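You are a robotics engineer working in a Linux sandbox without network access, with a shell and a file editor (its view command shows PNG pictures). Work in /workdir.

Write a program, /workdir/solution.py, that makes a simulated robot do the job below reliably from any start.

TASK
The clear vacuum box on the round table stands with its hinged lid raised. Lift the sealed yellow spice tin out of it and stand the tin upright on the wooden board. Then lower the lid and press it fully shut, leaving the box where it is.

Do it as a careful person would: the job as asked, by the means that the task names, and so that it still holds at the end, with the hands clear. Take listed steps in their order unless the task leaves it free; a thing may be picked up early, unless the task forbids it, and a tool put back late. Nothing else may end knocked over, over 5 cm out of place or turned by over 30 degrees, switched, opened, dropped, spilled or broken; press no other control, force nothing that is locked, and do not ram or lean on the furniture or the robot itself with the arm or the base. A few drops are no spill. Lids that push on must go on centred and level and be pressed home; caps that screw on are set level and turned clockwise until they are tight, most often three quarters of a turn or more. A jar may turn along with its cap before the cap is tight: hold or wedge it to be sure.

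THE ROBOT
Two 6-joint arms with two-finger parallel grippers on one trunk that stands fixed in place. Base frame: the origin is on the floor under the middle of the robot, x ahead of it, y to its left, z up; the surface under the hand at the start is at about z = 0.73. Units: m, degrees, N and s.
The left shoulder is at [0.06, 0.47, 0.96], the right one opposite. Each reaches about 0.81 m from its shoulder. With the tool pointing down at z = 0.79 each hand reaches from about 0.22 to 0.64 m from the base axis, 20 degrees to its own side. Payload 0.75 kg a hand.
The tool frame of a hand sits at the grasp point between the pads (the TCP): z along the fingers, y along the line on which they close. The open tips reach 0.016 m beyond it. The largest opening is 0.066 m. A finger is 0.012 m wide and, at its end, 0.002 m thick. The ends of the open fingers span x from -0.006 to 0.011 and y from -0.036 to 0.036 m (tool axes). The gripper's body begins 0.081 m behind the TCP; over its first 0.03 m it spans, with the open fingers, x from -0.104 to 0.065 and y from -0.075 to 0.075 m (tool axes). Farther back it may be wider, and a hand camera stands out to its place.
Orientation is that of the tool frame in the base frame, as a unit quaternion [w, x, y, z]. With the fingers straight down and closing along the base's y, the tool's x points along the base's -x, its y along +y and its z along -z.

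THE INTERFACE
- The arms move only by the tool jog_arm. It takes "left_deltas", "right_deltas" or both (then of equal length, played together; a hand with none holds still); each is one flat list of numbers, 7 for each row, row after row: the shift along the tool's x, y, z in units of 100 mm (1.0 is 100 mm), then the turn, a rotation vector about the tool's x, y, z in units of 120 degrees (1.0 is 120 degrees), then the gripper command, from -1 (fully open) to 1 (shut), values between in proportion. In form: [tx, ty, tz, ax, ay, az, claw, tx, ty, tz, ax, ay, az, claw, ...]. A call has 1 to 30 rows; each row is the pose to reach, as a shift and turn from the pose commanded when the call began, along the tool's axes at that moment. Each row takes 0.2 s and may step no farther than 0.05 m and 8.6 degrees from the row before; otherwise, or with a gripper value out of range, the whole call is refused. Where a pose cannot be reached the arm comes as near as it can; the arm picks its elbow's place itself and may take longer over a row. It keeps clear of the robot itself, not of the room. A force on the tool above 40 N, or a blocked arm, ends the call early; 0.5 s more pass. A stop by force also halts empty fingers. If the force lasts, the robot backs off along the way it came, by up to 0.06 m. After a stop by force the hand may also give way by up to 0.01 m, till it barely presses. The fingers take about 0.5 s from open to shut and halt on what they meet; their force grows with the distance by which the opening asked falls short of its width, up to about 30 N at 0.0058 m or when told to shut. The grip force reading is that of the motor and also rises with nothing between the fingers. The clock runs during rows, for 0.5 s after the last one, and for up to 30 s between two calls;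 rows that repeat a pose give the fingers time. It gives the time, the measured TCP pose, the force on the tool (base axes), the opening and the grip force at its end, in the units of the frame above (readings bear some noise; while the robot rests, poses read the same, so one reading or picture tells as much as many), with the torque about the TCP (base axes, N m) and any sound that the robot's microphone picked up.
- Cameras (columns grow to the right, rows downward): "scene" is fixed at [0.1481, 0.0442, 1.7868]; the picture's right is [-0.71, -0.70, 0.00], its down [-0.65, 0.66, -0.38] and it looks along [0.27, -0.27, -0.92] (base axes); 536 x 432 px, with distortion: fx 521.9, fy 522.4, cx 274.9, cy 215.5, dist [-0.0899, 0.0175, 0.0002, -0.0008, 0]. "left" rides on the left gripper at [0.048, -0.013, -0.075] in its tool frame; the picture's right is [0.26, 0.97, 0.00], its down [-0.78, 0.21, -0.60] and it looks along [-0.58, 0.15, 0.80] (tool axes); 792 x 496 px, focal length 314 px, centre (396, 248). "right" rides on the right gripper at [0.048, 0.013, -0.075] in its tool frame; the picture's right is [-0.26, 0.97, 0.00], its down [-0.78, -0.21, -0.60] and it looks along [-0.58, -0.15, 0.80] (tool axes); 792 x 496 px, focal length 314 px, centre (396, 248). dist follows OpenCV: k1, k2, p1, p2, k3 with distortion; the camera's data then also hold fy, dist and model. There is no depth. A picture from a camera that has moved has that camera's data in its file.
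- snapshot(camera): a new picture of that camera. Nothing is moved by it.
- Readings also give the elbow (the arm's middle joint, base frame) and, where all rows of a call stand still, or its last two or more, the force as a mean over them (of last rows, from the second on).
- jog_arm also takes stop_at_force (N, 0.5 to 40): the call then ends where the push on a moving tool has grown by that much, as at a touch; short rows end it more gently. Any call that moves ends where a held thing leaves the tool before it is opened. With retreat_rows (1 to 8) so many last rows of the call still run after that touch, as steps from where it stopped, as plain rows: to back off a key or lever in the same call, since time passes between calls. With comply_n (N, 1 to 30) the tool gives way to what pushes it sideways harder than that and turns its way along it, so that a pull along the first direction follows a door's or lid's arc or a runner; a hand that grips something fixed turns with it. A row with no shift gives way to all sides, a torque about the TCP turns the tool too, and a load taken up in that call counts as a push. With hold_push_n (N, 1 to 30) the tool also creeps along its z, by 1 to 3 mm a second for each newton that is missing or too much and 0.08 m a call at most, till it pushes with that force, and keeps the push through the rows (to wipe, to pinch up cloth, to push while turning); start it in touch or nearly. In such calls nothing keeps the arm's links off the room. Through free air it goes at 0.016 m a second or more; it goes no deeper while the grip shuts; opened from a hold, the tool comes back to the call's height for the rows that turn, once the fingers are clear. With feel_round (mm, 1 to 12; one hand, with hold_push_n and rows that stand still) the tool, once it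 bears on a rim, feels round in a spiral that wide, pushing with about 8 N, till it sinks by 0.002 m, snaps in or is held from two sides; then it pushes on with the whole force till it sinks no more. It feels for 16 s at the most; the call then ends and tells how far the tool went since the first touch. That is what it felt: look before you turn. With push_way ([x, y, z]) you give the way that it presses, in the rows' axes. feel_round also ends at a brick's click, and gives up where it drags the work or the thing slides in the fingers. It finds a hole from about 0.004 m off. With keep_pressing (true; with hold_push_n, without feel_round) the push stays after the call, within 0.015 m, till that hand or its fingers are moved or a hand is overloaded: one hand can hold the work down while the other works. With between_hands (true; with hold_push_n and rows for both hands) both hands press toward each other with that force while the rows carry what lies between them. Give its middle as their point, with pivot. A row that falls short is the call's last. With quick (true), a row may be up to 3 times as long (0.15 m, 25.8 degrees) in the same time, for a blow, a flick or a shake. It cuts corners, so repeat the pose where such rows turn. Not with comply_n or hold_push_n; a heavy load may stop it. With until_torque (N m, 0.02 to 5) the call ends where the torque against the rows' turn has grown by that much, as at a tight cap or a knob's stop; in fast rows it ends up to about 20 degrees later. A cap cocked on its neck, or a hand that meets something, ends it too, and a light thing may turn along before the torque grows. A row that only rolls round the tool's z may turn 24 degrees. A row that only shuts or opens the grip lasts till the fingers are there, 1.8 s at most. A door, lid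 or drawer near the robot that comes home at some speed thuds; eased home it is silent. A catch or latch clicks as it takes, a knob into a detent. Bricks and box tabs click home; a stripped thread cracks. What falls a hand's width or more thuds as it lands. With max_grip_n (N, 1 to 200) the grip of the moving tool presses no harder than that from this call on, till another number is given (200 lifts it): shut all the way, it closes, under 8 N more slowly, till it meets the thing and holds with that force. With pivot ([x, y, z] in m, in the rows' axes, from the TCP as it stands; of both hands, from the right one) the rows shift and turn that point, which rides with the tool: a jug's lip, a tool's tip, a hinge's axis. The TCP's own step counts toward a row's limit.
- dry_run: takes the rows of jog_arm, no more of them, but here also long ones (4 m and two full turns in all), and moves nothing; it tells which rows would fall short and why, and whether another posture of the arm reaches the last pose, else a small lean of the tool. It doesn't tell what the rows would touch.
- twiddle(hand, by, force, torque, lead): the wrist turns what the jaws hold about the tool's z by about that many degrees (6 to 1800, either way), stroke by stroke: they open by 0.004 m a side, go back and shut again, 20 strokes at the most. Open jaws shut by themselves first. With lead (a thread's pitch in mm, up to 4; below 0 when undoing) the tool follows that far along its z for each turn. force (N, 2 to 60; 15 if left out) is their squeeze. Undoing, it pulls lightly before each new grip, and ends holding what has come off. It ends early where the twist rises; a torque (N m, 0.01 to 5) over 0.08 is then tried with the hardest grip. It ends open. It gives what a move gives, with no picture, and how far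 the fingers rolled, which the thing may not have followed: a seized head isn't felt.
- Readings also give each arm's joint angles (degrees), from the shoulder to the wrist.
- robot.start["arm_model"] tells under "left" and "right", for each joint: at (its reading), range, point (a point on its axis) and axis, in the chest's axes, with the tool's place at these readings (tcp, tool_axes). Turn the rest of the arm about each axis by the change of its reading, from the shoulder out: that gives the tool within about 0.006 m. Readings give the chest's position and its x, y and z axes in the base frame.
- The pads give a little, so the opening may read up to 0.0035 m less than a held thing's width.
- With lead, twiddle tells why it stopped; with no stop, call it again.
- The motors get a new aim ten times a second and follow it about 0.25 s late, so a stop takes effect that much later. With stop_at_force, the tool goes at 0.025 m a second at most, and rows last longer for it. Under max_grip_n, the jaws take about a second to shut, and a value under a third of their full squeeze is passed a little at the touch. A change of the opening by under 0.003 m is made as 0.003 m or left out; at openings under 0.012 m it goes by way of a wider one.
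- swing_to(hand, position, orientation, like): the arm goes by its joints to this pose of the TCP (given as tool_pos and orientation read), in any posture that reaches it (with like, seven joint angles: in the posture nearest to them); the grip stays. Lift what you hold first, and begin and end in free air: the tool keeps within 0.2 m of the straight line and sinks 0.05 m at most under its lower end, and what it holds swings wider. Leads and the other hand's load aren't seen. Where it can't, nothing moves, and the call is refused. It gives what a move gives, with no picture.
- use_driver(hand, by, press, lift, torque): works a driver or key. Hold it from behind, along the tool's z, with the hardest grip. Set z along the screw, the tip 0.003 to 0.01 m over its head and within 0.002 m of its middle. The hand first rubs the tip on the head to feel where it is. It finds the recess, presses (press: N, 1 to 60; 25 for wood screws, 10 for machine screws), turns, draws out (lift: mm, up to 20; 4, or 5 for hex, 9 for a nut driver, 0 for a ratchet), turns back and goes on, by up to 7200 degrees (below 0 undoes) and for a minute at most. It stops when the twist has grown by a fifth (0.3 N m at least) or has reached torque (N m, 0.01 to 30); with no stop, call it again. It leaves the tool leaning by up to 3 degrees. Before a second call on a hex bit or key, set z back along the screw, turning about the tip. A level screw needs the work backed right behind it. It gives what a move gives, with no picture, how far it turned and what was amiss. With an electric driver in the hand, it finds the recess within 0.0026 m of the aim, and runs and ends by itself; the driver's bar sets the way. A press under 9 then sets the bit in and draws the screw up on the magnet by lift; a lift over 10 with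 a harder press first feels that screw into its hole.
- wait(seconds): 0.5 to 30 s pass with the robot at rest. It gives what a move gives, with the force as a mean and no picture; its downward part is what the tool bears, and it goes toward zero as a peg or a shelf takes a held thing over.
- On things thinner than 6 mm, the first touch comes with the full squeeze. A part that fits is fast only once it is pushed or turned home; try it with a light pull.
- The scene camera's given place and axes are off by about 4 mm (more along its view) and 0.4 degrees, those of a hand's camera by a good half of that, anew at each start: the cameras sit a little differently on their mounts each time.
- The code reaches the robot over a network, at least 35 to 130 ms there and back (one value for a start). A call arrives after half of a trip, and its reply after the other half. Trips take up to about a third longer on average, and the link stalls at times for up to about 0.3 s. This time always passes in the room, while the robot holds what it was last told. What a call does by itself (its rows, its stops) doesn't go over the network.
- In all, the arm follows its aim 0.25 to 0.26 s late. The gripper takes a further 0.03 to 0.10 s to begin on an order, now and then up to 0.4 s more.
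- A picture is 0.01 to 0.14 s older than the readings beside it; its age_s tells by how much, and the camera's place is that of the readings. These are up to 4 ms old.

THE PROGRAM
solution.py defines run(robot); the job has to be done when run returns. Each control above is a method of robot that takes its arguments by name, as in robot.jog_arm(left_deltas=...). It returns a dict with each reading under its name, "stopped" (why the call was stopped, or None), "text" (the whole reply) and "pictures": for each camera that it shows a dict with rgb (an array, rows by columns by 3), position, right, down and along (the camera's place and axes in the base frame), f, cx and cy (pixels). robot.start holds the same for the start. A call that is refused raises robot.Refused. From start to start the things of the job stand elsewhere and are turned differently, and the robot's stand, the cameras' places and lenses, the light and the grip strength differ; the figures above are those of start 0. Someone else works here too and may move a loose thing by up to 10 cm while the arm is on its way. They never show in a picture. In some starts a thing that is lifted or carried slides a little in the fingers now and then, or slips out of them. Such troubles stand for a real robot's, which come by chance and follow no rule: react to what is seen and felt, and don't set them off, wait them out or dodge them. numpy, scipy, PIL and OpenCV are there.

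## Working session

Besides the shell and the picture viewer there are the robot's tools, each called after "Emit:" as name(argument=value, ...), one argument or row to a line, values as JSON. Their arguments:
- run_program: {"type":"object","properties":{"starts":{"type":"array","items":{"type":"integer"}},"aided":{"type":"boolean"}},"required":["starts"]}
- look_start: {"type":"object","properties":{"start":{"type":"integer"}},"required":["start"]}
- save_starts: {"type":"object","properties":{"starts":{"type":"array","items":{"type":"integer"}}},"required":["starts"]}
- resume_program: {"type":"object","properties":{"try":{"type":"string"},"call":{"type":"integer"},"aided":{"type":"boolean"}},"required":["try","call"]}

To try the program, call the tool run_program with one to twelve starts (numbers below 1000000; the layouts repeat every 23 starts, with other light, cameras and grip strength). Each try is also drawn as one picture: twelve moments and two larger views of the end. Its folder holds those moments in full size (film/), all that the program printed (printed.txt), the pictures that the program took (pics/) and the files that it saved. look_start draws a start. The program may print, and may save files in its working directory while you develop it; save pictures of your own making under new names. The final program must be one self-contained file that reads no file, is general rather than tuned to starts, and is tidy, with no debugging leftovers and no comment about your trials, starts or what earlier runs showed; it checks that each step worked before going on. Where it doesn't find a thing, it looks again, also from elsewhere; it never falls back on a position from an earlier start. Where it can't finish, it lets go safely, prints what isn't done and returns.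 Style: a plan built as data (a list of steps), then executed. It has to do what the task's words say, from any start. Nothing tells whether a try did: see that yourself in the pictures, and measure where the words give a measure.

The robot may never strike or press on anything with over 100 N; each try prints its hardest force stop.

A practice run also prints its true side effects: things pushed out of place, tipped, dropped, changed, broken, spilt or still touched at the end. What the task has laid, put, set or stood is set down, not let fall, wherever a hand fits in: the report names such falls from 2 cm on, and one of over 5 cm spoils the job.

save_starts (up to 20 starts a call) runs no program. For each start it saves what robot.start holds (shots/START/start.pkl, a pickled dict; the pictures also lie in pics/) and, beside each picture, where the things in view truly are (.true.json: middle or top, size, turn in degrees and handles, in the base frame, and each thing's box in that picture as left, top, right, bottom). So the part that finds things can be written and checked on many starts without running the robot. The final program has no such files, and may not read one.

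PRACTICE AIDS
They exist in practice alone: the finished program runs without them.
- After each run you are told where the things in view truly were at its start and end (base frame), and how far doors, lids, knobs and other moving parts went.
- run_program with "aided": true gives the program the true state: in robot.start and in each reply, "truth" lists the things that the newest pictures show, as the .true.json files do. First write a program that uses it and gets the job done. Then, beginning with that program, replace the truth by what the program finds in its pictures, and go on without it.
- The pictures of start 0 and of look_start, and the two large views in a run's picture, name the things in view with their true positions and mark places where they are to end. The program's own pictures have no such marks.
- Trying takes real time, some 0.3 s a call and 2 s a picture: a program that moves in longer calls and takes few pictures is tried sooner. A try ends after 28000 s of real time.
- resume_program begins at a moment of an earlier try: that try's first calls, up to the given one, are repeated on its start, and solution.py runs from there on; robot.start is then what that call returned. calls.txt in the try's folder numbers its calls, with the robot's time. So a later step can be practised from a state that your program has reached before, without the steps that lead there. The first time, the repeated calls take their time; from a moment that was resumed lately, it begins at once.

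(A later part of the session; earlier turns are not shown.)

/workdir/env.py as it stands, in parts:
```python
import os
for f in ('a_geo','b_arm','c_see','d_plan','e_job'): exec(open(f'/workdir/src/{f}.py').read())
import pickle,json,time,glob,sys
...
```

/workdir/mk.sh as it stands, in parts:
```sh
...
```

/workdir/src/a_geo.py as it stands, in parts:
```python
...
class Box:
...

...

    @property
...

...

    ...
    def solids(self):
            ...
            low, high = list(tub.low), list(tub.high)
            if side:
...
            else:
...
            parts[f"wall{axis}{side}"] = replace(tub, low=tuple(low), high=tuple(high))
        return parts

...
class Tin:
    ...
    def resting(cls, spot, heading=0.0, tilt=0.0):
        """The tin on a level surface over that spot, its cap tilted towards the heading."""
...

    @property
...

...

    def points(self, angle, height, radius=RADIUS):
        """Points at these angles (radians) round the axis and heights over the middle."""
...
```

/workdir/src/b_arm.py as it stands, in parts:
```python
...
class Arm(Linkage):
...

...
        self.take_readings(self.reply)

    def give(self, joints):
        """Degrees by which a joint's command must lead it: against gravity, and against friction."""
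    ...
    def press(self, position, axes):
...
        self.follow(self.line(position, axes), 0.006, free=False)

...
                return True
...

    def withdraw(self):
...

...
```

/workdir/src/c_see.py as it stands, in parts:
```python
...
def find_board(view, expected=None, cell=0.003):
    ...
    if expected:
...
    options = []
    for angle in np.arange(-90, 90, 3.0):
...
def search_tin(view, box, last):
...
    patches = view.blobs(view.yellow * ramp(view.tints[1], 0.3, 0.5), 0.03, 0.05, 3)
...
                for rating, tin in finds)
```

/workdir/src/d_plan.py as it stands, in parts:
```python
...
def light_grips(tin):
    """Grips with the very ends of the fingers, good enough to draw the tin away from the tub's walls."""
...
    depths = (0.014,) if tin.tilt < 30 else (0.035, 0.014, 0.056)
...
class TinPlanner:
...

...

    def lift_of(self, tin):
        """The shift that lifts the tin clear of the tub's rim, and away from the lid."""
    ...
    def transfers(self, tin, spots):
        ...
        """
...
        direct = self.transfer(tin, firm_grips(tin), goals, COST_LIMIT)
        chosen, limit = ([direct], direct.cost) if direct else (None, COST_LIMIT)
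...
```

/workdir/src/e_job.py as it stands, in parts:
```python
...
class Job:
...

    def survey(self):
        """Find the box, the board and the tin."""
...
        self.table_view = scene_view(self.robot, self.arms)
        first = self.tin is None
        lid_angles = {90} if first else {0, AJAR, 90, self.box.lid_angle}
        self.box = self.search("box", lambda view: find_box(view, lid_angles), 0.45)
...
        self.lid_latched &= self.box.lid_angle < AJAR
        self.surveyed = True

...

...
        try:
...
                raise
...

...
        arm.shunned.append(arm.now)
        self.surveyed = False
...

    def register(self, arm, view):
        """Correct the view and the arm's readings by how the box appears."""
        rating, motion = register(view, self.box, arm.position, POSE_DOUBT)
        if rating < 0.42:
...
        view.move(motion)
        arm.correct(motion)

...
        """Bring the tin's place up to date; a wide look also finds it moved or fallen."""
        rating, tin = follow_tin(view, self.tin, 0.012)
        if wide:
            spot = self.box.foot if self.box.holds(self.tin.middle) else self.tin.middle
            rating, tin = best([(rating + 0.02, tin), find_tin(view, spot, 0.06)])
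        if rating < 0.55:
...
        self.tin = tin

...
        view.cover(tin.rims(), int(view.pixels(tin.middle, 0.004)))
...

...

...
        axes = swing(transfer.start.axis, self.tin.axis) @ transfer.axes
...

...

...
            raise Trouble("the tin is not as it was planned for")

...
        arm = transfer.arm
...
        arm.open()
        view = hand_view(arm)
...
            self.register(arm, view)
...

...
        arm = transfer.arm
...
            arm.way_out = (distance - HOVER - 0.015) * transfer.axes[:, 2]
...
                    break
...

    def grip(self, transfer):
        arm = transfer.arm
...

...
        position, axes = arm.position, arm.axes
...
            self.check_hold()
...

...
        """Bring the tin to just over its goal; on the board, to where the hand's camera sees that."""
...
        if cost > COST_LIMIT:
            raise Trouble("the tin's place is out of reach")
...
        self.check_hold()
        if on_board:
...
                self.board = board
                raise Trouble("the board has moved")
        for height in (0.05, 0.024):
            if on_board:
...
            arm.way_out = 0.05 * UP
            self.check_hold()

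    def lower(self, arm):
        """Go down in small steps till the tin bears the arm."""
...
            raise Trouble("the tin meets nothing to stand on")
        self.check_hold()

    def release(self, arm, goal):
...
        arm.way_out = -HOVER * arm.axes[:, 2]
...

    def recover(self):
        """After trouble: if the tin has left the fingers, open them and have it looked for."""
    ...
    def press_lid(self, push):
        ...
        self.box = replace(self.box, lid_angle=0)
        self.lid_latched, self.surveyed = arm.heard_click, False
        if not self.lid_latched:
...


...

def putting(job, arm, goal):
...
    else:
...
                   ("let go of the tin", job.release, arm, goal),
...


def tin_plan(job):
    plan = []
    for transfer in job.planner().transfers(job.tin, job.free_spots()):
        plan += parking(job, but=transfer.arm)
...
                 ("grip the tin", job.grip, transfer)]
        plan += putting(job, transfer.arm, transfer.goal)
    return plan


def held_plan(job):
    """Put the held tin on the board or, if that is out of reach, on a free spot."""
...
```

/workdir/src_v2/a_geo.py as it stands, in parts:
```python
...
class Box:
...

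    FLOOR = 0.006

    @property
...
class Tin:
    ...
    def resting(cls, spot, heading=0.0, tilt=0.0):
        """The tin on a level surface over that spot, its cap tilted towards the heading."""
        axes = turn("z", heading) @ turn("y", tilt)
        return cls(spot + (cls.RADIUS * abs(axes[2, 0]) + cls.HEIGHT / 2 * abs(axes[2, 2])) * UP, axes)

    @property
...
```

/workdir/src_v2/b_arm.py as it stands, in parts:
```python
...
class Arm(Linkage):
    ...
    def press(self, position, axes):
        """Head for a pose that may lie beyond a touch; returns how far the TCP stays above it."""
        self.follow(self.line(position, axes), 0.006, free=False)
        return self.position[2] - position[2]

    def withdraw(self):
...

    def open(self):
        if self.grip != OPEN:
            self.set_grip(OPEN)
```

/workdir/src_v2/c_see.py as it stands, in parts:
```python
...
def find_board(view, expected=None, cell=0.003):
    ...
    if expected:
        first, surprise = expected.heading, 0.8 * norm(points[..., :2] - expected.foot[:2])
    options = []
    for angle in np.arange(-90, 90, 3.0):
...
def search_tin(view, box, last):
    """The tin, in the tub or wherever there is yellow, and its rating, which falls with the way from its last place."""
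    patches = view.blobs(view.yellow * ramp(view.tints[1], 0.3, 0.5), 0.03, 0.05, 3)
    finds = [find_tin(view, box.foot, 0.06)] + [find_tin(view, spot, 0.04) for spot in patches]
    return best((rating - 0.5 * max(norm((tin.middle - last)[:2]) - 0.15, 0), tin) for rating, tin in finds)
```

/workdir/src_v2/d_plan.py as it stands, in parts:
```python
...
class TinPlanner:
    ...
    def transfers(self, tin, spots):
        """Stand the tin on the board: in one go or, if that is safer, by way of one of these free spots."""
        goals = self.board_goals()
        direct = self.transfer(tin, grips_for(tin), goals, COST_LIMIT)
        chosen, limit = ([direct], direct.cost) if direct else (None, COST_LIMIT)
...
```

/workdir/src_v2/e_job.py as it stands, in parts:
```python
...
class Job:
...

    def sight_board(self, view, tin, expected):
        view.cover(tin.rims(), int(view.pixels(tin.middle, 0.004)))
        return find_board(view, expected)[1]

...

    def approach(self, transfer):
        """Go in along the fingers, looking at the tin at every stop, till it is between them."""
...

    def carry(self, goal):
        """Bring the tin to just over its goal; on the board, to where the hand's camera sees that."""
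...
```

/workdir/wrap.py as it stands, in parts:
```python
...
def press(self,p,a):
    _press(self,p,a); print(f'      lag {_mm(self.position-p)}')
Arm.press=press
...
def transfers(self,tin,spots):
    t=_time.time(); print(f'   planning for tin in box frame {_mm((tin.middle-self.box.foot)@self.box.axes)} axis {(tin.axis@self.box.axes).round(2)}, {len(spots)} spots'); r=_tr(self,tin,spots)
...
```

```bash
cd /workdir && grep -c light_grips src/d_plan.py && cat > ed.py <<'EOF'
def sub(f,a,b):
    f='/workdir/src/'+{'a':'a_geo','b':'b_arm','c':'c_see','d':'d_plan','e':'e_job'}[f]+'.py'
    s=open(f).read(); assert s.count(a)==1,(f,a,s.count(a)); open(f,'w').write(s.replace(a,b))
def between(f,a,b,new):
    f='/workdir/src/'+{'a':'a_geo','b':'b_arm','c':'c_see','d':'d_plan','e':'e_job'}[f]+'.py'
    s=open(f).read(); assert s.count(a)==1,(a,s.count(a)); i=s.index(a); j=s.index(b,i); open(f,'w').write(s[:i]+new+s[j:])
EOF
python3 - <<'EOF'
from ed import *
sub('a','''        axes = turn("z", heading) @ turn("y", tilt)
        return cls(spot + (cls.RADIUS * abs(axes[2, 0]) + cls.HEIGHT / 2 * abs(axes[2, 2])) * UP, axes)
''','''        tin = cls(spot, turn("z", heading) @ turn("y", tilt))
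        return replace(tin, middle=spot + tin.extent(UP) * UP)
''')
sub('a','''    def points(self, angle, height, radius=RADIUS):''','''    def extent(self, directions):
        """How far the tin reaches from its middle in a direction, or in each column of a matrix."""
        along = np.minimum(np.abs(self.axis @ directions), 1)
        return self.HEIGHT / 2 * along + self.RADIUS * np.sqrt(1 - along ** 2)

    def points(self, angle, height, radius=RADIUS):''')
sub('a','''    FLOOR = 0.006
''','''    FLOOR, HALF_INSIDE = 0.006, np.array([0.063, 0.08])
''')
sub('a','''            if side:
                low[axis] = high[axis] - 0.005
            else:
                high[axis] = low[axis] + 0.005
''','''            if side:
                low[axis] = self.HALF_INSIDE[axis]
            else:
                high[axis] = -self.HALF_INSIDE[axis]
''')
sub('b','''        """Head for a pose that may lie beyond a touch; returns how far the TCP stays above it."""
        self.follow(self.line(position, axes), 0.006, free=False)
        return self.position[2] - position[2]
''','''        """Head for a pose that may lie beyond a touch."""
        self.follow(self.line(position, axes), 0.006, free=False)

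    def creep(self, position, axes, way, step):
        """Go to a pose in short steps; returns whether something held the hand back along that way."""
        for point in np.linspace(self.position, position, int(norm(position - self.position) / step) + 2)[1:]:
            self.press(point, axes)
            if (point - self.position) @ way > 0.005:
                self.relax()
                return True
        return False
''')
sub('b','''    def open(self):
        if self.grip != OPEN:
            self.set_grip(OPEN)
''','''    def open(self, opening=FULL_OPENING):
        grip = SHUT + (OPEN - SHUT) * opening / FULL_OPENING
        if grip != self.grip:
            self.set_grip(grip)
''')
sub('b','''    def give(self, joints):''','''    def forget_shift(self):
        self.shift = np.zeros(3)
        self.take_readings(self.reply)

    def give(self, joints):''')
sub('c','''        first, surprise = expected.heading, 0.8 * norm(points[..., :2] - expected.foot[:2])
''','''        way = norm(points[..., :2] - expected.foot[:2])
        first, surprise = expected.heading, 0.8 * way + (way > 0.12)
''')
sub('c','''    """The tin, in the tub or wherever there is yellow, and its rating, which falls with the way from its last place."""
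    patches = view.blobs(view.yellow * ramp(view.tints[1], 0.3, 0.5), 0.03, 0.05, 3)
    finds = [find_tin(view, box.foot, 0.06)] + [find_tin(view, spot, 0.04) for spot in patches]
    return best((rating - 0.5 * max(norm((tin.middle - last)[:2]) - 0.15, 0), tin) for rating, tin in finds)''',
'''    """The tin, in the tub, at its last place or wherever there is yellow; nearer to that place it rates higher."""
    patches = view.blobs(view.yellow * ramp(view.tints[1], 0.3, 0.5), 0.03, 0.05, 3)
    finds = [find_tin(view, box.foot, 0.06)] + [find_tin(view, spot, 0.04) for spot in (last, *patches)]
    return best((rating + np.interp(norm((tin.middle - last)[:2]), (0.02, 0.04, 0.15, 0.75), (0.1, 0, 0, -0.3)), tin)
                for rating, tin in finds)''')
sub('d','''    ends = ((0.004, 0.014, 0), (0.004, 0.02, 0.15), (0.012, 0.012, 0.1), (-0.004, 0.012, 0.1))''',
'''    ends = ((0.004, 0.014, 0), (0.004, 0.02, 0.15), (0.012, 0.012, 0.1), (-0.004, 0.012, 0.1),
            (0.004, 0.025, 0.6), (0.014, 0.019, 0.6), (-0.006, 0.019, 0.6))''')
sub('d','''    def lift_of(self, tin):''','''    def settled(self, tin):
        """The tin set right by what must hold: it rests on its support and, in the tub, between the walls."""
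        box, middle = self.box, tin.middle
        support = Board.HEIGHT * (self.board.inset(middle) > 0)
        if box.holds(middle):
            support, level = Box.FLOOR, box.axes[:, :2]
            play = Box.HALF_INSIDE - tin.extent(level)
            middle = box.foot + level @ np.clip((middle - box.foot) @ level, -play, play)
        return replace(tin, middle=np.r_[middle[:2], TABLE_Z + support + tin.extent(UP)])

    def lift_of(self, tin):''')
sub('d','''        goals = self.board_goals()
        direct''','''        tin, goals = self.settled(tin), self.board_goals()
        direct''')
between('e','    def survey(self):','    def register(self','''    def survey(self):
        """Find the box, the board and the tin."""
        for arm in self.arms:
            arm.forget_shift()
        self.table_view = scene_view(self.robot, self.arms)
        first = self.tin is None
        lid_angles = {90} if first else {0, AJAR, 90, self.box.lid_angle}
        self.box = self.search("box", lambda view: find_box(view, lid_angles), 0.45)
        self.board = self.search("board", lambda view: find_board(view, self.board), 0.45 if first else 0.2)
        self.tin = self.tin_in_tub() if first else self.locate_tin()
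        self.tin_placed = self.tin.tilt < 25 and self.board.inset(self.tin.middle) > Tin.RADIUS - 0.008
        self.lid_latched &= self.box.lid_angle < AJAR
        self.surveyed = True

    def tin_in_tub(self):
        """A stand-in for a tin in the tub, till a hand has looked in from near."""
        return Tin.resting(self.box.foot + Box.FLOOR * UP)

    def locate_tin(self):
        try:
            tin = self.search("tin", lambda view: search_tin(view, self.box, self.tin.middle), 0.62)
        except Trouble:
            if self.tin_placed:
                raise
            return self.tin_in_tub()
        return self.tin_in_tub() if self.box.holds(tin.middle) else tin

''')
between('e','    def approach(self, transfer):','    def grip(self','''    def station(self, transfer, distance):
        """The pose that far back along the fingers from the grip, on the tin as it was last seen."""
        axes = swing(transfer.start.axis, self.tin.axis) @ transfer.axes
        return transfer.grip.point(self.tin, axes) - distance * axes[:, 2], axes

    def miss(self, transfer, distance):
        """The way to that station, in the tool's axes."""
        return (self.station(transfer, distance)[0] - transfer.arm.position) @ transfer.arm.axes

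    def check_plan(self, transfer, play):
        """A tin that has moved by more than that play must still suit the planned grip."""
        planner = self.planner()
        tin = planner.settled(self.tin)
        hold = tin.axes.T @ self.station(transfer, 0)[1]
        cost = planner.hold_costs(transfer.arm, transfer.grip, tin, hold[None])[0]
        moved = norm(tin.middle - transfer.start.middle) > play
        if tin.axis @ transfer.start.axis < 0.9 or moved and cost > 1.2 * transfer.cost + 0.2:
            raise Trouble("the tin is not as it was planned for")

    def look_at_tin(self, transfer):
        arm = transfer.arm
        self.travel(arm, arm.joints(*self.station(transfer, LOOK)))
        arm.open()
        view = hand_view(arm)
        if self.box.holds(self.tin.middle):
            self.register(arm, view)
        self.sight_tin(arm, view, True)
        self.check_plan(transfer, 0.003)

    def line_up(self, transfer):
        """Go in along the fingers, looking at the tin at every stop, till they are just short of it."""
        arm = transfer.arm
        for distance, opening in ((HOVER, FULL_OPENING), (0.035, transfer.grip.opening)):
            arm.open(opening)
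            arm.way_out = (distance - HOVER - 0.015) * transfer.axes[:, 2]
            for tolerance in (0.002, 0.0025, 0.003, 0.004):
                arm.glide(*self.station(transfer, distance), 0.002)
                self.sight_tin(arm, hand_view(arm), distance == HOVER)
                self.check_plan(transfer, 0.008)
                if norm(self.miss(transfer, distance) * [0.5, 1, 0.5]) < tolerance:
                    break
            else:
                self.blame(arm, "the fingers do not line up with the tin")

    def close_in(self, transfer):
        """Feel the way in, till the tin is between the fingers."""
        arm = transfer.arm
        arm.way_out = -(HOVER + 0.015) * transfer.axes[:, 2]
        for _ in range(2):
            blocked = arm.creep(*self.station(transfer, 0), arm.axes[:, 2], 0.008)
            self.sight_tin(arm, hand_view(arm), False)
            if blocked or norm(self.miss(transfer, 0)) < 0.003:
                break
        if norm(self.miss(transfer, 0)) > 0.008:
            self.blame(arm, "the fingers do not get round the tin")

''')
between('e','    def register(self, arm, view):','    def sight_board(','''    def blame(self, arm, message):
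        """Give up a posture that did not work out, and have everything looked at anew."""
        arm.shunned.append(arm.now)
        self.surveyed = False
        raise Trouble(message)

    def register(self, arm, view):
        """Correct the view and the arm's readings by how the box appears."""
        rating, motion = register(view, self.box, arm.position, POSE_DOUBT)
        if rating < 0.42:
            self.blame(arm, "the box is not seen where it was")
        view.move(motion)
        arm.correct(motion)

    def sight_tin(self, arm, view, wide):
        """Bring the tin's place up to date; a wide look also finds it moved or fallen."""
        rating, tin = follow_tin(view, self.tin, 0.012)
        if wide:
            spot = self.box.foot if self.box.holds(self.tin.middle) else self.tin.middle
            rating, tin = best([(rating + 0.02, tin), find_tin(view, spot, 0.06)])
        if rating < 0.55:
            self.blame(arm, "the tin is not seen where it was")
        self.tin = tin

''')
between('e','    def carry(self, goal):','    def recover(self','''    def draw(self, arm, goal):
        """Raise the tin a little and bring it over its goal in the tub."""
        position, axes = arm.position, arm.axes
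        way = (goal.middle - self.held.tin().middle) * [1, 1, 0]
        for share in (0.1, 1):
            arm.glide(position + share * way + 0.01 * UP, axes)
            self.check_hold()
        arm.way_out = self.planner().lift_of(goal)

    def carry(self, arm, goal, on_board):
        """Bring the tin to just over its goal; on the board, to where the hand's camera sees that."""
        cost, axes = self.planner().put(arm, self.held.grip, self.held.hold, goal)
        if cost > COST_LIMIT:
            raise Trouble("the tin's place is out of reach")
        offset = self.held.grip.point(goal, axes) - self.board.foot
        self.travel(arm, arm.joints(self.board.foot + offset + 0.08 * UP, axes))
        self.check_hold()
        if on_board:
            board = self.sight_board(scene_view(self.robot, self.arms), self.held.tin())
            if norm(board.foot - self.board.foot) > 0.025:
                self.board = board
                raise Trouble("the board has moved")
        for height in (0.05, 0.024):
            if on_board:
                self.board = self.sight_board(hand_view(arm), self.held.tin())
            arm.glide(self.board.foot + offset + height * UP, axes, 0.003)
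            arm.way_out = 0.05 * UP
            self.check_hold()

    def lower(self, arm):
        """Go down in small steps till the tin bears the arm."""
        depth = self.held.tin().rims()[:, 2].min() - TABLE_Z + 0.025
        if not arm.creep(arm.position - depth * UP, arm.axes, -UP, 0.004):
            raise Trouble("the tin meets nothing to stand on")
        self.check_hold()

    def release(self, arm, goal):
        held, self.held = self.held, None
        self.tin = replace(goal, middle=held.tin().middle)
        arm.way_out = -HOVER * arm.axes[:, 2]
        arm.open(held.grip.opening)
        arm.withdraw()

    def check_tin(self, arm, goal, on_board):
        """See whether the tin rests as it should."""
        arm.glide(arm.position - (LOOK - HOVER) * arm.axes[:, 2], arm.axes)
        view = hand_view(arm)
        self.sight_tin(arm, view, True)
        if self.tin.axis @ goal.axis < 0.9:
            raise Trouble("the tin does not rest as it was put")
        if on_board:
            inset = self.sight_board(view, self.tin).inset(self.tin.middle)
            self.tin_placed = self.tin.tilt < 10 and inset > Tin.RADIUS - 0.003
            if not self.tin_placed:
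                self.blame(arm, "the tin does not stand fully on the board")

''')
sub('e','''    def sight_board(self, view, tin, expected):
        view.cover(tin.rims(), int(view.pixels(tin.middle, 0.004)))
        return find_board(view, expected)[1]''','''    def sight_board(self, view, tin):
        view.cover(tin.rims(), int(view.pixels(tin.middle, 0.004)))
        return find_board(view, self.board)[1]''')
between('e','def putting(job','def held_plan','''def putting(job, arm, goal):
    on_board = job.board.inset(goal.middle) > 0
    if job.box.holds(goal.middle):
        plan = [("draw the tin away from the tub's walls", job.draw, arm, goal)]
    else:
        plan = [("lift the tin", job.lift, arm), ("carry the tin", job.carry, arm, goal, on_board)]
    return plan + [("set the tin down", job.lower, arm),
                   ("let go of the tin", job.release, arm, goal),
                   ("check the tin", job.check_tin, arm, goal, on_board)]


def tin_plan(job):
    plan = []
    for transfer in job.planner().transfers(job.tin, job.free_spots()):
        plan += parking(job, but=transfer.arm)
        plan += [("look at the tin", job.look_at_tin, transfer),
                 ("line up with the tin", job.line_up, transfer),
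                 ("close in on the tin", job.close_in, transfer),
                 ("grip the tin", job.grip, transfer)]
        plan += putting(job, transfer.arm, transfer.goal)
    return plan


''')
sub('e','''        self.lid_latched, self.surveyed = arm.heard_click, False
        if not self.lid_latched:
            arm.shunned.append(arm.now)
            raise Trouble("the lid's catch has not clicked")''','''        self.lid_latched, self.surveyed = arm.heard_click, False
        if not self.lid_latched:
            self.blame(arm, "the lid's catch has not clicked")''')
s=open('wrap.py').read()
s=s.replace("    lag=_press(self,p,a); print(f'      lag {_mm(self.position-p)}'); return lag","    _press(self,p,a); print(f'      lag {_mm(self.position-p)}')")
s=s.replace("x.grip.depth,x.grip.short,","x.grip.depth,x.grip.pad[::2],")
s=s.replace("def sight_tin(self,view,wide):","def sight_tin(self,arm,view,wide):").replace("_st(self,view,wide)","_st(self,arm,view,wide)")
s=s.replace("_execute=execute","""_miss=Job.miss
def miss(self,t,d):
    m=_miss(self,t,d); print(f'      miss at {d}: {_mm(m)}'); return m
Job.miss=miss
_execute=execute""")
open('wrap.py','w').write(s)
EOF
./mk.sh dev; cat > lg.sh <<'EOF'
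#!/bin/bash
cut -c1-200 /workdir/runs/$1/log.txt | grep -v '^    t=\|lag\|plan_route\|STEP park' | sed 's/mount [^(]*//; s/; the commanded.*//'
EOF
chmod +x lg.sh; python3 t33.py 10
```

```text
2
10  37  54 [('HOP', 'left', 0.014, (0.004, 0.025), 2.07, 'room 1.4', 'hd 34 tilt 53 lean -12 xz 0.77')] 15s
10  37 -54 [('HOP', 'right', 0.014, (0.014, 0.019), 2.1, 'room 0.6', 'hd 39 tilt 49 lean -12 xz -0.73')] 19s
10 -37  54 [('HOP', 'left', 0.014, (0.004, 0.025), 1.73, 'room 1.6', 'hd 41 tilt 38 lean -12 xz 0.57')] 17s
10 -37 -54 [('HOP', 'left', 0.014, (0.004, 0.025), 1.78, 'room 1.6', 'hd -41 tilt 38 lean 12 xz 0.57')] 20s
10  37   0 [('go', 'left', 0.022, (0.003, 0.004), 0.59, 'room 11.0', 'hd -5 tilt 48 lean 0 xz 0.74')] 13s
10 -37   0 [('HOP', 'left', 0.014, (0.012, 0.012), 0.43, 'room 7.9', 'hd -0 tilt 36 lean 0 xz -0.59')] 14s
10   0  54 [('go', 'right', 0.003, (0.003, 0.004), 1.41, 'room 3.3', 'hd 75 tilt 60 lean 8 xz -0.86')] 19s
10   0 -54 [('go', 'right', 0.003, (0.003, 0.004), 0.81, 'room 6.8', 'hd 60 tilt 29 lean 8 xz 0.46')] 15s
10  30  47 [('HOP', 'left', 0.014, (0.004, 0.02), 1.09, 'room 3.0', 'hd 25 tilt 48 lean 0 xz -0.74')] 13s
10  30 -47 [('HOP', 'left', 0.014, (0.004, 0.02), 1.12, 'room 3.0', 'hd -25 tilt 48 lean 0 xz -0.74')] 16s
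10 -30  47 [('HOP', 'left', 0.014, (0.004, 0.02), 0.92, 'room 4.3', 'hd 34 tilt 41 lean 12 xz -0.63')] 13s
10 -37 -42 [('HOP', 'left', 0.014, (0.012, 0.012), 0.85, 'room 3.7', 'hd -24 tilt 41 lean -12 xz -0.63')] 15s
```

Emit:
run_program(
  starts=[8,10,14,3,12,17],
  aided=true,
)

```text
start 8: the program ran to its end; ended at 133 s after 74 calls; force stops 0; side effects: none; picture: runs/014_start8/film.png
truly, at the start (base frame, m): spice tin middle [0.436, 0.3, 0.771], turned -90.0 degrees; cheese board middle [0.378, -0.045, 0.736], turned -162.0 degrees; vacuum box lid middle [0.503, 0.301, 0.899], turned to 90.0 degrees (shut 0.0, open 90.0); vacuum box pump middle [0.551, 0.34, 0.887], slid to -0.0 (shut 0.0, open 0.028); vacuum box middle [0.436, 0.275, 0.767], turned -90.0 degrees
truly, at the end (base frame, m): spice tin middle [0.383, -0.044, 0.777], turned -125.0 degrees; cheese board middle [0.378, -0.045, 0.736], turned -162.0 degrees; vacuum box lid middle [0.435, 0.301, 0.814], turned to -0.0 degrees (shut 0.0, open 90.0); vacuum box pump middle [0.446, 0.34, 0.862], slid to -0.0 (shut 0.0, open 0.028)
truly, parts that move: vacuum box lid turns from 0 (shut) to 90 (open) degrees: 90 at the start, -0 to 90 on the way, -0 at the end; vacuum box pump slides from 0 (shut) to 28 (open) mm: -0 at the start, -0 to -0 on the way, -0 at the end; vacuum box air key slides from 0 (shut) to 3 (open) mm: -0 at the start, -0 to -0 on the way, -0 at the end
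The tin stands on the board and the lid is shut.

start 10: the program ran to its end; ended at 229 s after 105 calls; force stops 1, the hardest at 40 N; side effects: none; picture: runs/014_start10/film.png
truly, at the start (base frame, m): spice tin middle [0.569, -0.003, 0.771], turned -135.0 degrees; cheese board middle [0.312, -0.165, 0.736], turned -56.0 degrees; vacuum box lid middle [0.617, -0.05, 0.899], turned to 90.0 degrees (shut 0.0, open 90.0)
truly, at the end (base frame, m): spice tin middle [0.311, -0.17, 0.777], turned -157.0 degrees; cheese board middle [0.312, -0.165, 0.736], turned -56.0 degrees; vacuum box lid middle [0.569, -0.003, 0.814], turned to -0.0 degrees (shut 0.0, open 90.0)
truly, parts that move: vacuum box lid turns from 0 (shut) to 90 (open) degrees: 90 at the start, -0 to 90 on the way, -0 at the end; vacuum box pump slides from 0 (shut) to 28 (open) mm: -0 at the start, -0 to -0 on the way, -0 at the end; vacuum box air key slides from 0 (shut) to 3 (open) mm: -0 at the start, -0 to -0 on the way, -0 at the end
Planning anew after: lift the tin: stopped in row 9 (left hand): the held thing left the tool; the commanded pose is now the measured one
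The tin stands on the board and the lid is shut.

start 14: the program ran to its end; ended at 285 s after 127 calls; force stops 0; side effects: none; picture: runs/014_start14/film.png
truly, at the start (base frame, m): spice tin middle [0.53, -0.035, 0.771], turned -135.0 degrees; cheese board middle [0.308, -0.286, 0.736], turned -18.0 degrees; vacuum box lid middle [0.578, -0.083, 0.899], turned to 90.0 degrees (shut 0.0, open 90.0); vacuum box pump middle [0.64, -0.088, 0.887], slid to -0.0 (shut 0.0, open 0.028); vacuum box middle [0.513, -0.053, 0.767], turned -135.0 degrees
truly, at the end (base frame, m): spice tin middle [0.307, -0.28, 0.777], turned 167.0 degrees; cheese board middle [0.308, -0.286, 0.736], turned -18.0 degrees; vacuum box lid middle [0.53, -0.034, 0.814], turned to -0.0 degrees (shut 0.0, open 90.0)
truly, parts that move: vacuum box lid turns from 0 (shut) to 90 (open) degrees: 90 at the start, -0 to 90 on the way, -0 at the end; vacuum box pump slides from 0 (shut) to 28 (open) mm: -0 at the start, -0 to -0 on the way, -0 at the end; vacuum box air key slides from 0 (shut) to 3 (open) mm: -0 at the start, -0 to -0 on the way, -0 at the end
Planning anew after: line up with the tin: the tin is not as it was planned for
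The tin stands on the board and the lid is shut.

start 3: the program ran to its end; ended at 171 s after 88 calls; force stops 1, the hardest at 40 N; side effects: none; picture: runs/014_start3/film.png
truly, at the start (base frame, m): spice tin middle [0.544, 0.021, 0.771], turned -135.0 degrees; cheese board middle [0.262, -0.121, 0.736], turned 145.0 degrees; vacuum box lid middle [0.593, -0.026, 0.899], turned to 90.0 degrees (shut 0.0, open 90.0)
truly, at the end (base frame, m): spice tin middle [0.259, -0.139, 0.777], turned 171.0 degrees; cheese board middle [0.262, -0.121, 0.736], turned 145.0 degrees; vacuum box lid middle [0.544, 0.023, 0.814], turned to -0.0 degrees (shut 0.0, open 90.0)
truly, parts that move: vacuum box lid turns from 0 (shut) to 90 (open) degrees: 90 at the start, -0 to 90 on the way, -0 at the end; vacuum box pump slides from 0 (shut) to 28 (open) mm: -0 at the start, -0 to -0 on the way, -0 at the end; vacuum box air key slides from 0 (shut) to 3 (open) mm: -0 at the start, -0 to -0 on the way, -0 at the end
Planning anew after: carry the tin: the board has moved
Planning anew after: carry the tin: stopped in row 4 (left hand): the force on the tool passed its limit at 40 N (the readings are from after the stop); the commanded pose is now the measured one
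The tin stands on the board and the lid is shut.

start 12: the program ran to its end; ended at 187 s after 84 calls; force stops 0; side effects: none; picture: runs/014_start12/film.png
truly, at the start (base frame, m): spice tin middle [0.559, -0.064, 0.771], turned -135.0 degrees; cheese board middle [0.264, -0.209, 0.736], turned 119.0 degrees; vacuum box lid middle [0.607, -0.112, 0.899], turned to 90.0 degrees (shut 0.0, open 90.0); vacuum box pump middle [0.669, -0.117, 0.887], slid to -0.0 (shut 0.0, open 0.028); vacuum box middle [0.542, -0.082, 0.767], turned -135.0 degrees
truly, at the end (base frame, m): spice tin middle [0.267, -0.207, 0.777], turned -13.0 degrees; cheese board middle [0.264, -0.209, 0.736], turned 119.0 degrees; vacuum box lid middle [0.559, -0.063, 0.814], turned to -0.0 degrees (shut 0.0, open 90.0)
truly, parts that move: vacuum box lid turns from 0 (shut) to 90 (open) degrees: 90 at the start, -0 to 90 on the way, -0 at the end; vacuum box pump slides from 0 (shut) to 28 (open) mm: -0 at the start, -0 to -0 on the way, -0 at the end; vacuum box air key slides from 0 (shut) to 3 (open) mm: -0 at the start, -0 to -0 on the way, -0 at the end
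Planning anew after: line up with the tin: the tin is not as it was planned for
The tin stands on the board and the lid is shut.

start 17: the program ran to its end; ended at 167 s after 72 calls; force stops 0; side effects: none; picture: runs/014_start17/film.png
truly, at the start (base frame, m): spice tin middle [0.556, 0.01, 0.771], turned -135.0 degrees; cheese board middle [0.398, -0.24, 0.736], turned 126.0 degrees; vacuum box lid middle [0.604, -0.037, 0.899], turned to 90.0 degrees (shut 0.0, open 90.0); vacuum box middle [0.538, -0.008, 0.767], turned -135.0 degrees
truly, at the end (base frame, m): spice tin middle [0.401, -0.234, 0.777], turned -146.0 degrees; cheese board middle [0.398, -0.24, 0.736], turned 126.0 degrees; vacuum box lid middle [0.555, 0.011, 0.814], turned to -0.0 degrees (shut 0.0, open 90.0)
truly, parts that move: vacuum box lid turns from 0 (shut) to 90 (open) degrees: 90 at the start, -0 to 90 on the way, -0 at the end; vacuum box pump slides from 0 (shut) to 28 (open) mm: -0 at the start, -0 to -0 on the way, -0 at the end; vacuum box air key slides from 0 (shut) to 3 (open) mm: -0 at the start, -0 to -0 on the way, -0 at the end
The tin stands on the board and the lid is shut.
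```

```bash
cd /workdir; grep -B14 -A6 'STOPPED.*force' runs/014_start10/log.txt | cut -c1-170; echo ------; sed -n '/STEP carry/,/STEP check the tin/p' runs/014_start3/log.txt | cut -c1-170 | head -70; head -12 runs/014_start3/log.txt | tail -7 | cut -c1-200; grep transfers runs/014_start3/log.txt
```

```text
    t=208.2 left at [495.9, 55.1, 845.1] F [3.0, -4.0, 5.0] o 0.0 g 21.4 slack 26
      lag [0.1, -0.8, 1.2]
    t=209.2 left at [496.0, 54.9, 841.6] F [4.0, -4.0, 6.0] o 0.0 g 22.2 slack 26
      lag [0.2, -1.0, 1.7]
    t=210.2 left at [496.6, 54.5, 841.0] F [3.0, -3.0, 9.0] o 0.0 g 22.0 slack 25
      lag [0.8, -1.4, 5.1]
    t=211.2 left at [497.7, 54.0, 840.6] F [2.0, -2.0, 11.0] o 0.0 g 21.6 slack 25
      lag [1.9, -1.9, 8.7]
    t=212.5 left at [498.4, 53.5, 840.2] F [0.0, -1.0, 13.0] o 0.0 g 22.1 slack 24
      lag [2.6, -2.4, 12.3]
    t=213.9 left at [498.7, 53.0, 839.6] F [-4.0, 3.0, 14.0] o 0.0 g 21.3 slack 24
      lag [2.9, -2.9, 15.7]
    t=215.5 left at [499.4, 52.9, 838.7] F [-12.0, 11.0, 17.0] o 0.0 g 21.5 slack 24
      lag [3.6, -3.0, 18.8]
   STOPPED stopped in row 5 (left hand): the force on the tool passed its limit at 40 N (the readings are from after the stop); the commanded pose is now the measured one
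    t=218.3 left at [500.3, 53.7, 834.5] F [-10.0, 8.0, -3.0] o 0.0 g 0.1 slack 23
STEP park the left arm
    t=220.1 left at [500.1, 54.3, 885.3] F [-1.0, -0.0, -8.0] o 0.0 g 0.2 slack 29
   plan_route: 0.74 m, joints [74. 64. 27.  0. 63.  6.], z 0.898..1.144 (0.0s)
    t=229.2 left at [213.8, 583.0, 1146.5] F [9.0, 4.0, 8.0] o 0.0 g 0.0 slack 16
STEP park the right arm
------
STEP carry the tin
   plan_route: 0.30 m, joints [22. 12. 10. 17.  6. 34.], z 0.875..0.912 (1.7s)
    t=57.4 left at [261.2, -121.4, 877.4] F [-7.0, 19.0, -0.0] o 50.9 g 30.9 slack 22
   scene 7 ([0.267, -0.123, 0.861], 1)
   find_board: 0.02 [238.0, -151.0] -36.0 (0.8s)
Planning anew after: carry the tin: the board has moved
STEP lift the tin
STEP carry the tin
   plan_route: 0.05 m, joints [ 5. 11. 20. 16.  4. 33.], z 0.875..0.877 (0.0s)
    t=60.6 left at [267.2, -171.3, 875.5] F [-11.0, 35.0, -2.0] o 50.9 g 30.6 slack 9
   scene 8 ([0.272, -0.17, 0.855], 2)
   find_board: -0.00 [238.0, -151.0] -36.0 (0.8s)
   view 9 mount 0.93 [-0.4, -2.2, 2.1] ([0.272, -0.171, 0.855], 2)
   find_board: 0.07 [256.0, -133.0] -33.0 (1.4s)
   STOPPED stopped in row 4 (left hand): the force on the tool passed its limit at 40 N (the readings are from after the stop); the commanded pose is now the measured one
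    t=65.4 left at [272.7, -167.2, 873.0] F [-7.0, 24.0, -4.0] o 50.9 g 31.1 slack 11
Planning anew after: carry the tin: stopped in row 4 (left hand): the force on the tool passed its limit at 40 N (the readings are from after the stop); the commanded pos
STEP lift the tin
STEP carry the tin
   plan_route: 0.04 m, joints [ 4.  7. 12. 16.  1. 33.], z 0.872..0.875 (0.0s)
    t=67.7 left at [256.6, -132.7, 873.1] F [12.0, -30.0, -4.0] o 50.9 g 31.1 slack 18
   scene 10 ([0.262, -0.134, 0.857], 2)
   find_board: 0.03 [262.0, -109.0] -33.0 (0.8s)
   view 11 mount 0.93 [-0.4, -2.2, 2.1] ([0.262, -0.133, 0.857], 2)
   find_board: 0.14 [250.0, -136.0] -30.0 (0.8s)
    t=71.9 left at [249.8, -135.7, 845.5] F [3.0, -6.0, 5.0] o 50.9 g 31.4 slack 16
   view 12 mount 0.93 [-0.4, -2.2, 2.1] ([0.256, -0.137, 0.828], 2)
   find_board: 0.21 [250.0, -136.0] -27.0 (0.8s)
    t=75.0 left at [249.9, -136.4, 821.0] F [2.0, -6.0, 4.0] o 50.9 g 31.0 slack 14
STEP set the tin down
    t=75.9 left at [249.6, -136.4, 817.7] F [3.0, -7.0, 6.0] o 50.9 g 31.0 slack 14
      lag [-0.3, 0.0, 0.6]
    t=76.9 left at [249.8, -137.6, 814.8] F [-1.0, 0.0, 3.0] o 50.9 g 30.8 slack 14
      lag [-0.1, -1.2, 1.7]
    t=77.9 left at [249.4, -135.4, 810.0] F [-8.0, 19.0, 3.0] o 50.9 g 31.1 slack 13
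      lag [-0.5, 1.0, 0.8]
    t=78.9 left at [250.1, -136.1, 806.0] F [-10.0, 23.0, 2.0] o 50.9 g 31.3 slack 13
      lag [0.2, 0.3, 0.7]
    t=79.9 left at [249.9, -136.3, 802.0] F [-10.0, 25.0, 3.0] o 50.9 g 31.3 slack 12
      lag [0.0, 0.1, 0.7]
    t=80.9 left at [249.8, -136.5, 797.8] F [-2.0, 4.0, 5.0] o 50.9 g 30.9 slack 12
      lag [-0.1, -0.1, 0.4]
    t=81.9 left at [248.7, -136.8, 794.6] F [-2.0, 6.0, 4.0] o 50.9 g 31.2 slack 12
      lag [-1.2, -0.4, 1.1]
    t=82.8 left at [249.5, -137.8, 794.4] F [-8.0, 20.0, 6.0] o 50.9 g 30.9 slack 12
      lag [-0.4, -1.4, 4.9]
    t=83.8 left at [250.2, -139.1, 794.3] F [-8.0, 17.0, 8.0] o 50.9 g 30.5 slack 12
      lag [0.3, -2.7, 8.7]
    t=84.6 left at [250.3, -138.9, 794.6] F [-7.0, 18.0, -2.0] o 50.9 g 31.0 slack 12
STEP let go of the tin
    t=86.2 left at [251.0, -139.4, 795.2] F [-6.0, 14.0, -2.0] o 65.9 g 0.1 slack 12
    t=88.2 left at [256.3, -105.9, 852.0] F [10.0, -24.0, -7.0] o 65.9 g 0.1 slack 24
STEP check the tin
    t=14.0 right at [230.7, -589.2, 1145.8] F [9.0, -4.0, 9.0] o 66.1 g 0.0 slack 16
STEP survey the table
   scene 1 ([0.544, 0.021, 0.771], 0)
   find_box: 0.70 [541.5, 19.9] -44.4 (0.6s)
   find_board: 0.79 [262.0, -121.0] -36.0 (1.0s)
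   planning for tin in box frame [0.0, 0.0, 41.0] axis [0. 0. 1.], 3 spots
   transfers [('left', 0.022, (0.003, 0.004), 0.18, 'hd -1 tilt 32 lean 0 xz -0.53', [262.0, -121.0, 777.0], 0)] (5.2s)
   transfers [('left', 0.022, (0.003, 0.004), 0.18, 'hd -1 tilt 32 lean 0 xz -0.53', [262.0, -121.0, 777.0], 0)] (5.2s)
```

View /workdir/runs/014_start3/film.png

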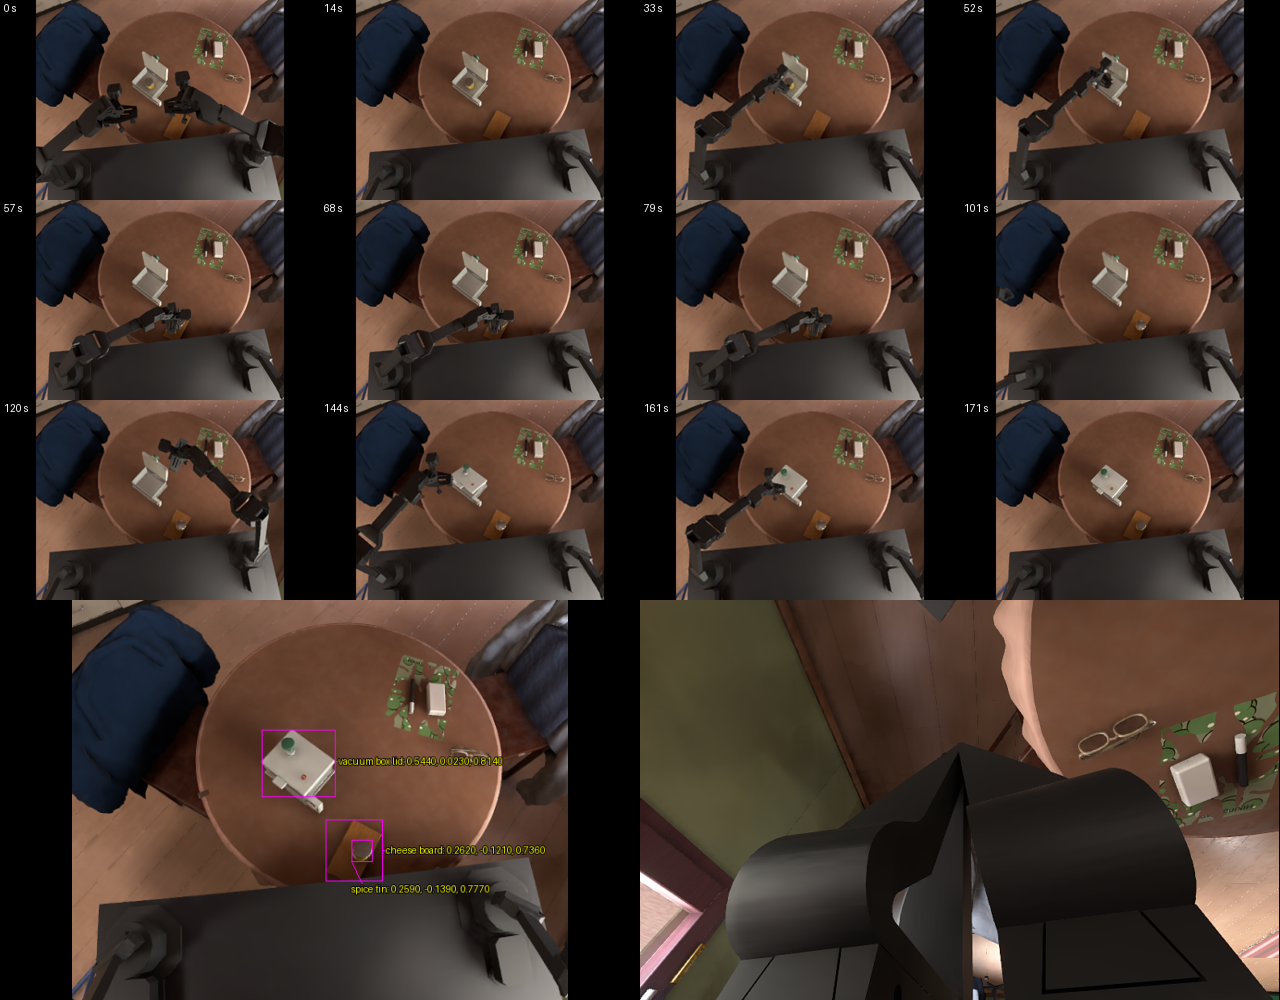

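```bash
cd /workdir && cat > t34.py <<'EOF'
import glob,re
for f in sorted(glob.glob('runs/01*/log.txt')):
    L=open(f).read().split('\n')
    idx=[i for i,l in enumerate(L) if l.startswith('STEP press the lid')]
    for i in idx:
        seg=[]
        for l in L[i+1:]:
            if l.startswith('STEP'): break
            seg.append(l)
        F=[re.search(r'F (\[.*?\])',l).group(1) for l in seg if ' F ' in l]
        lag=[l.strip() for l in seg if 'lag' in l]
        print(f.split('/')[1],[l.split()[1] for l in seg if ' F ' in l][:1],F[-3:],lag[-2:],'STOP' if any('STOP' in l for l in seg) else '',re.findall(r'slack (\d+)',' '.join(seg))[-1:])
EOF
python3 t34.py; cat > t35.py <<'EOF'
exec(open('show.py').read().split("if __name__")[0])
D=runlog(sys.argv[1]); ims=[]
for n in map(int,sys.argv[2:]):
    d=D[n]; v,a=view_of(d); e=[x for k,x in D.items() if k<=n and x.get('board')][-1]
    if d['cam']!='scene': t=Tin(**d['tin']); v.cover(t.rims(),int(v.pixels(t.middle,.004)))
    sh,b=find_board(v,Board(**e['board']))
    red,warm,_=v.tints; wood=v.open*(1-v.yellow)*ramp(warm,.06,.17)*ramp(red,-.12,-.04)
    ims+=[draw(d['pic'],v,[board_outline(b),board_outline(Board(**e['board']))]),draw({'rgb':(np.dstack([wood,v.yellow,1-v.open])*255).astype('uint8')},v,[board_outline(b)])]
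mont(ims,2,scale=.8)
EOF
python3 t35.py 014_start3 7 11 12
```

```text
011_start0 ['right'] ['[-9.0, -10.0, 11.0]', '[0.0, -1.0, 14.0]', '[-0.0, -0.0, -8.0]'] ['lag [2.5, 2.6, 15.0]', 'lag [2.3, 2.2, 13.7]']  ['22']
011_start1 ['left'] ['[-1.0, 1.0, 12.0]', '[-1.0, 3.0, 16.0]', '[-1.0, 0.0, -9.0]'] ['lag [0.9, 0.0, 5.8]', 'lag [0.9, -0.2, 5.1]']  ['40']
011_start35 ['right'] ['[-3.0, -4.0, 10.0]', '[-4.0, -4.0, 11.0]', '[-0.0, -2.0, -8.0]'] ['lag [1.8, 2.4, 12.5]', 'lag [1.7, 2.5, 12.6]']  ['19']
011_start6 ['left'] ['[-2.0, 2.0, 16.0]', '[2.0, 0.0, 17.0]', '[-1.0, 1.0, -9.0]'] ['lag [1.2, -1.4, 8.7]', 'lag [2.0, -1.9, 8.3]']  ['39']
011_start8 ['left'] ['[2.0, 1.0, 7.0]', '[1.0, 1.0, 6.0]', '[-2.0, 1.0, -10.0]'] ['lag [1.7, -1.0, 3.2]', 'lag [1.8, -1.3, 2.5]']  ['21']
011_start8 ['left'] ['[-7.0, 3.0, 35.0]', '[-2.0, 2.0, -1.0]', '[-1.0, 1.0, -10.0]'] ['lag [1.0, -0.8, 9.5]', 'lag [1.1, -0.8, 13.5]'] STOP ['36']
011_start8 ['left'] ['[-1.0, 4.0, 30.0]', '[-4.0, 3.0, -2.0]', '[1.0, 1.0, -10.0]'] ['lag [0.3, 0.8, 3.3]', 'lag [0.5, 0.9, 7.0]'] STOP ['27']
011_start8 ['left'] ['[-5.0, 7.0, 38.0]', '[-2.0, 1.0, -2.0]', '[-1.0, 1.0, -11.0]'] ['lag [0.4, 0.1, 6.5]', 'lag [0.6, 0.1, 10.3]'] STOP ['25']
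011_start8 ['left'] ['[-5.0, 2.0, 40.0]', '[2.0, -1.0, -2.0]', '[0.0, 1.0, -11.0]'] ['lag [1.4, -1.6, 9.1]', 'lag [1.5, -1.5, 13.0]'] STOP ['36']
012_start15 ['left'] ['[-9.0, 7.0, 8.0]', '[-1.0, 0.0, 10.0]', '[1.0, 1.0, -9.0]'] ['lag [0.7, -1.3, 8.7]', 'lag [0.5, -1.1, 8.3]']  ['29']
012_start16 ['left'] ['[0.0, -2.0, 15.0]', '[2.0, -1.0, 18.0]', '[-1.0, 2.0, -10.0]'] ['lag [1.2, -0.5, 4.9]', 'lag [1.2, -0.8, 4.0]']  ['47']
012_start18 ['left'] ['[-2.0, 2.0, 12.0]', '[2.0, -2.0, 13.0]', '[-1.0, 3.0, -9.0]'] ['lag [0.3, -0.8, 4.8]', 'lag [0.4, -0.8, 3.7]']  ['44']
012_start19 ['left'] ['[-9.0, 8.0, 9.0]', '[-0.0, 0.0, 13.0]', '[1.0, -0.0, -9.0]'] ['lag [0.8, -0.3, 8.5]', 'lag [0.7, 0.2, 7.2]']  ['33']
012_start2 ['left'] ['[-2.0, 2.0, 13.0]', '[1.0, -1.0, 11.0]', '[-1.0, 1.0, -9.0]'] ['lag [-0.8, 0.1, 5.3]', 'lag [-0.8, 0.3, 4.0]']  ['40']
012_start20 ['left'] ['[-2.0, 2.0, 14.0]', '[1.0, 0.0, 12.0]', '[1.0, 2.0, -10.0]'] ['lag [-0.2, -0.3, 2.7]', 'lag [0.2, -0.3, 1.2]']  ['28']
012_start4 ['right'] ['[-14.0, -16.0, 10.0]', '[5.0, 6.0, 10.0]', '[-3.0, -2.0, -9.0]'] ['lag [0.5, 0.7, 7.1]', 'lag [0.7, 0.7, 6.7]']  ['21']
012_start9 ['left'] ['[-6.0, 6.0, 8.0]', '[-2.0, 1.0, 10.0]', '[-2.0, 2.0, -9.0]'] ['lag [-1.1, -0.8, 4.4]', 'lag [-1.0, -1.1, 3.9]']  ['40']
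013_start10 ['left'] ['[-8.0, 6.0, 11.0]', '[-3.0, 2.0, 15.0]', '[-4.0, 3.0, 6.0]'] ['lag [2.9, -3.2, 17.0]', 'lag [3.4, -3.5, 18.0]']  ['19']
013_start11 ['left'] ['[0.0, 0.0, 13.0]', '[-11.0, 10.0, 16.0]', '[-12.0, 12.0, 16.0]'] ['lag [0.4, 0.5, 9.8]', 'lag [0.3, 0.6, 9.5]']  ['38']
013_start14 ['left'] ['[-5.0, 6.0, 12.0]', '[-8.0, 9.0, 13.0]', '[-9.0, 10.0, 13.0]'] ['lag [2.2, -2.7, 15.2]', 'lag [2.9, -3.7, 14.5]']  ['20']
013_start5 ['left'] ['[-7.0, 5.0, 10.0]', '[-2.0, 2.0, 18.0]', '[-1.0, 1.0, 19.0]'] ['lag [0.5, -1.3, 9.5]', 'lag [1.1, -1.2, 8.3]']  ['33']
013_start7 ['left'] ['[-2.0, 4.0, 10.0]', '[1.0, -0.0, 12.0]', '[3.0, -2.0, 15.0]'] ['lag [1.6, -1.9, 9.5]', 'lag [1.5, -1.7, 8.8]']  ['22']
014_start10 ['left'] ['[-4.0, 3.0, 14.0]', '[-12.0, 11.0, 17.0]', '[-10.0, 8.0, -3.0]'] ['lag [2.9, -2.9, 15.7]', 'lag [3.6, -3.0, 18.8]'] STOP ['23']
014_start12 ['right'] ['[-11.0, -13.0, 10.0]', '[-4.0, -5.0, 13.0]', '[3.0, 3.0, 14.0]'] ['lag [2.1, 1.1, 13.1]', 'lag [2.1, 1.3, 12.0]']  ['20']
014_start14 ['left'] ['[-7.0, 8.0, 10.0]', '[-12.0, 13.0, 11.0]', '[-12.0, 14.0, 12.0]'] ['lag [2.6, -2.9, 15.8]', 'lag [2.2, -2.6, 15.2]']  ['22']
014_start17 ['left'] ['[2.0, -2.0, 8.0]', '[-3.0, 2.0, 8.0]', '[3.0, -2.0, 11.0]'] ['lag [1.6, -2.3, 8.4]', 'lag [2.0, -2.4, 7.1]']  ['26']
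014_start3 ['left'] ['[-1.0, -1.0, 8.0]', '[-3.0, 2.0, 10.0]', '[2.0, -2.0, 12.0]'] ['lag [2.0, -1.2, 8.6]', 'lag [1.7, -0.9, 7.1]']  ['25']
014_start8 ['left'] ['[2.0, -2.0, 6.0]', '[-6.0, 4.0, 9.0]', '[3.0, -1.0, 6.0]'] ['lag [0.7, -0.2, 1.8]', 'lag [-0.3, 0.1, 0.7]']  ['31']
```

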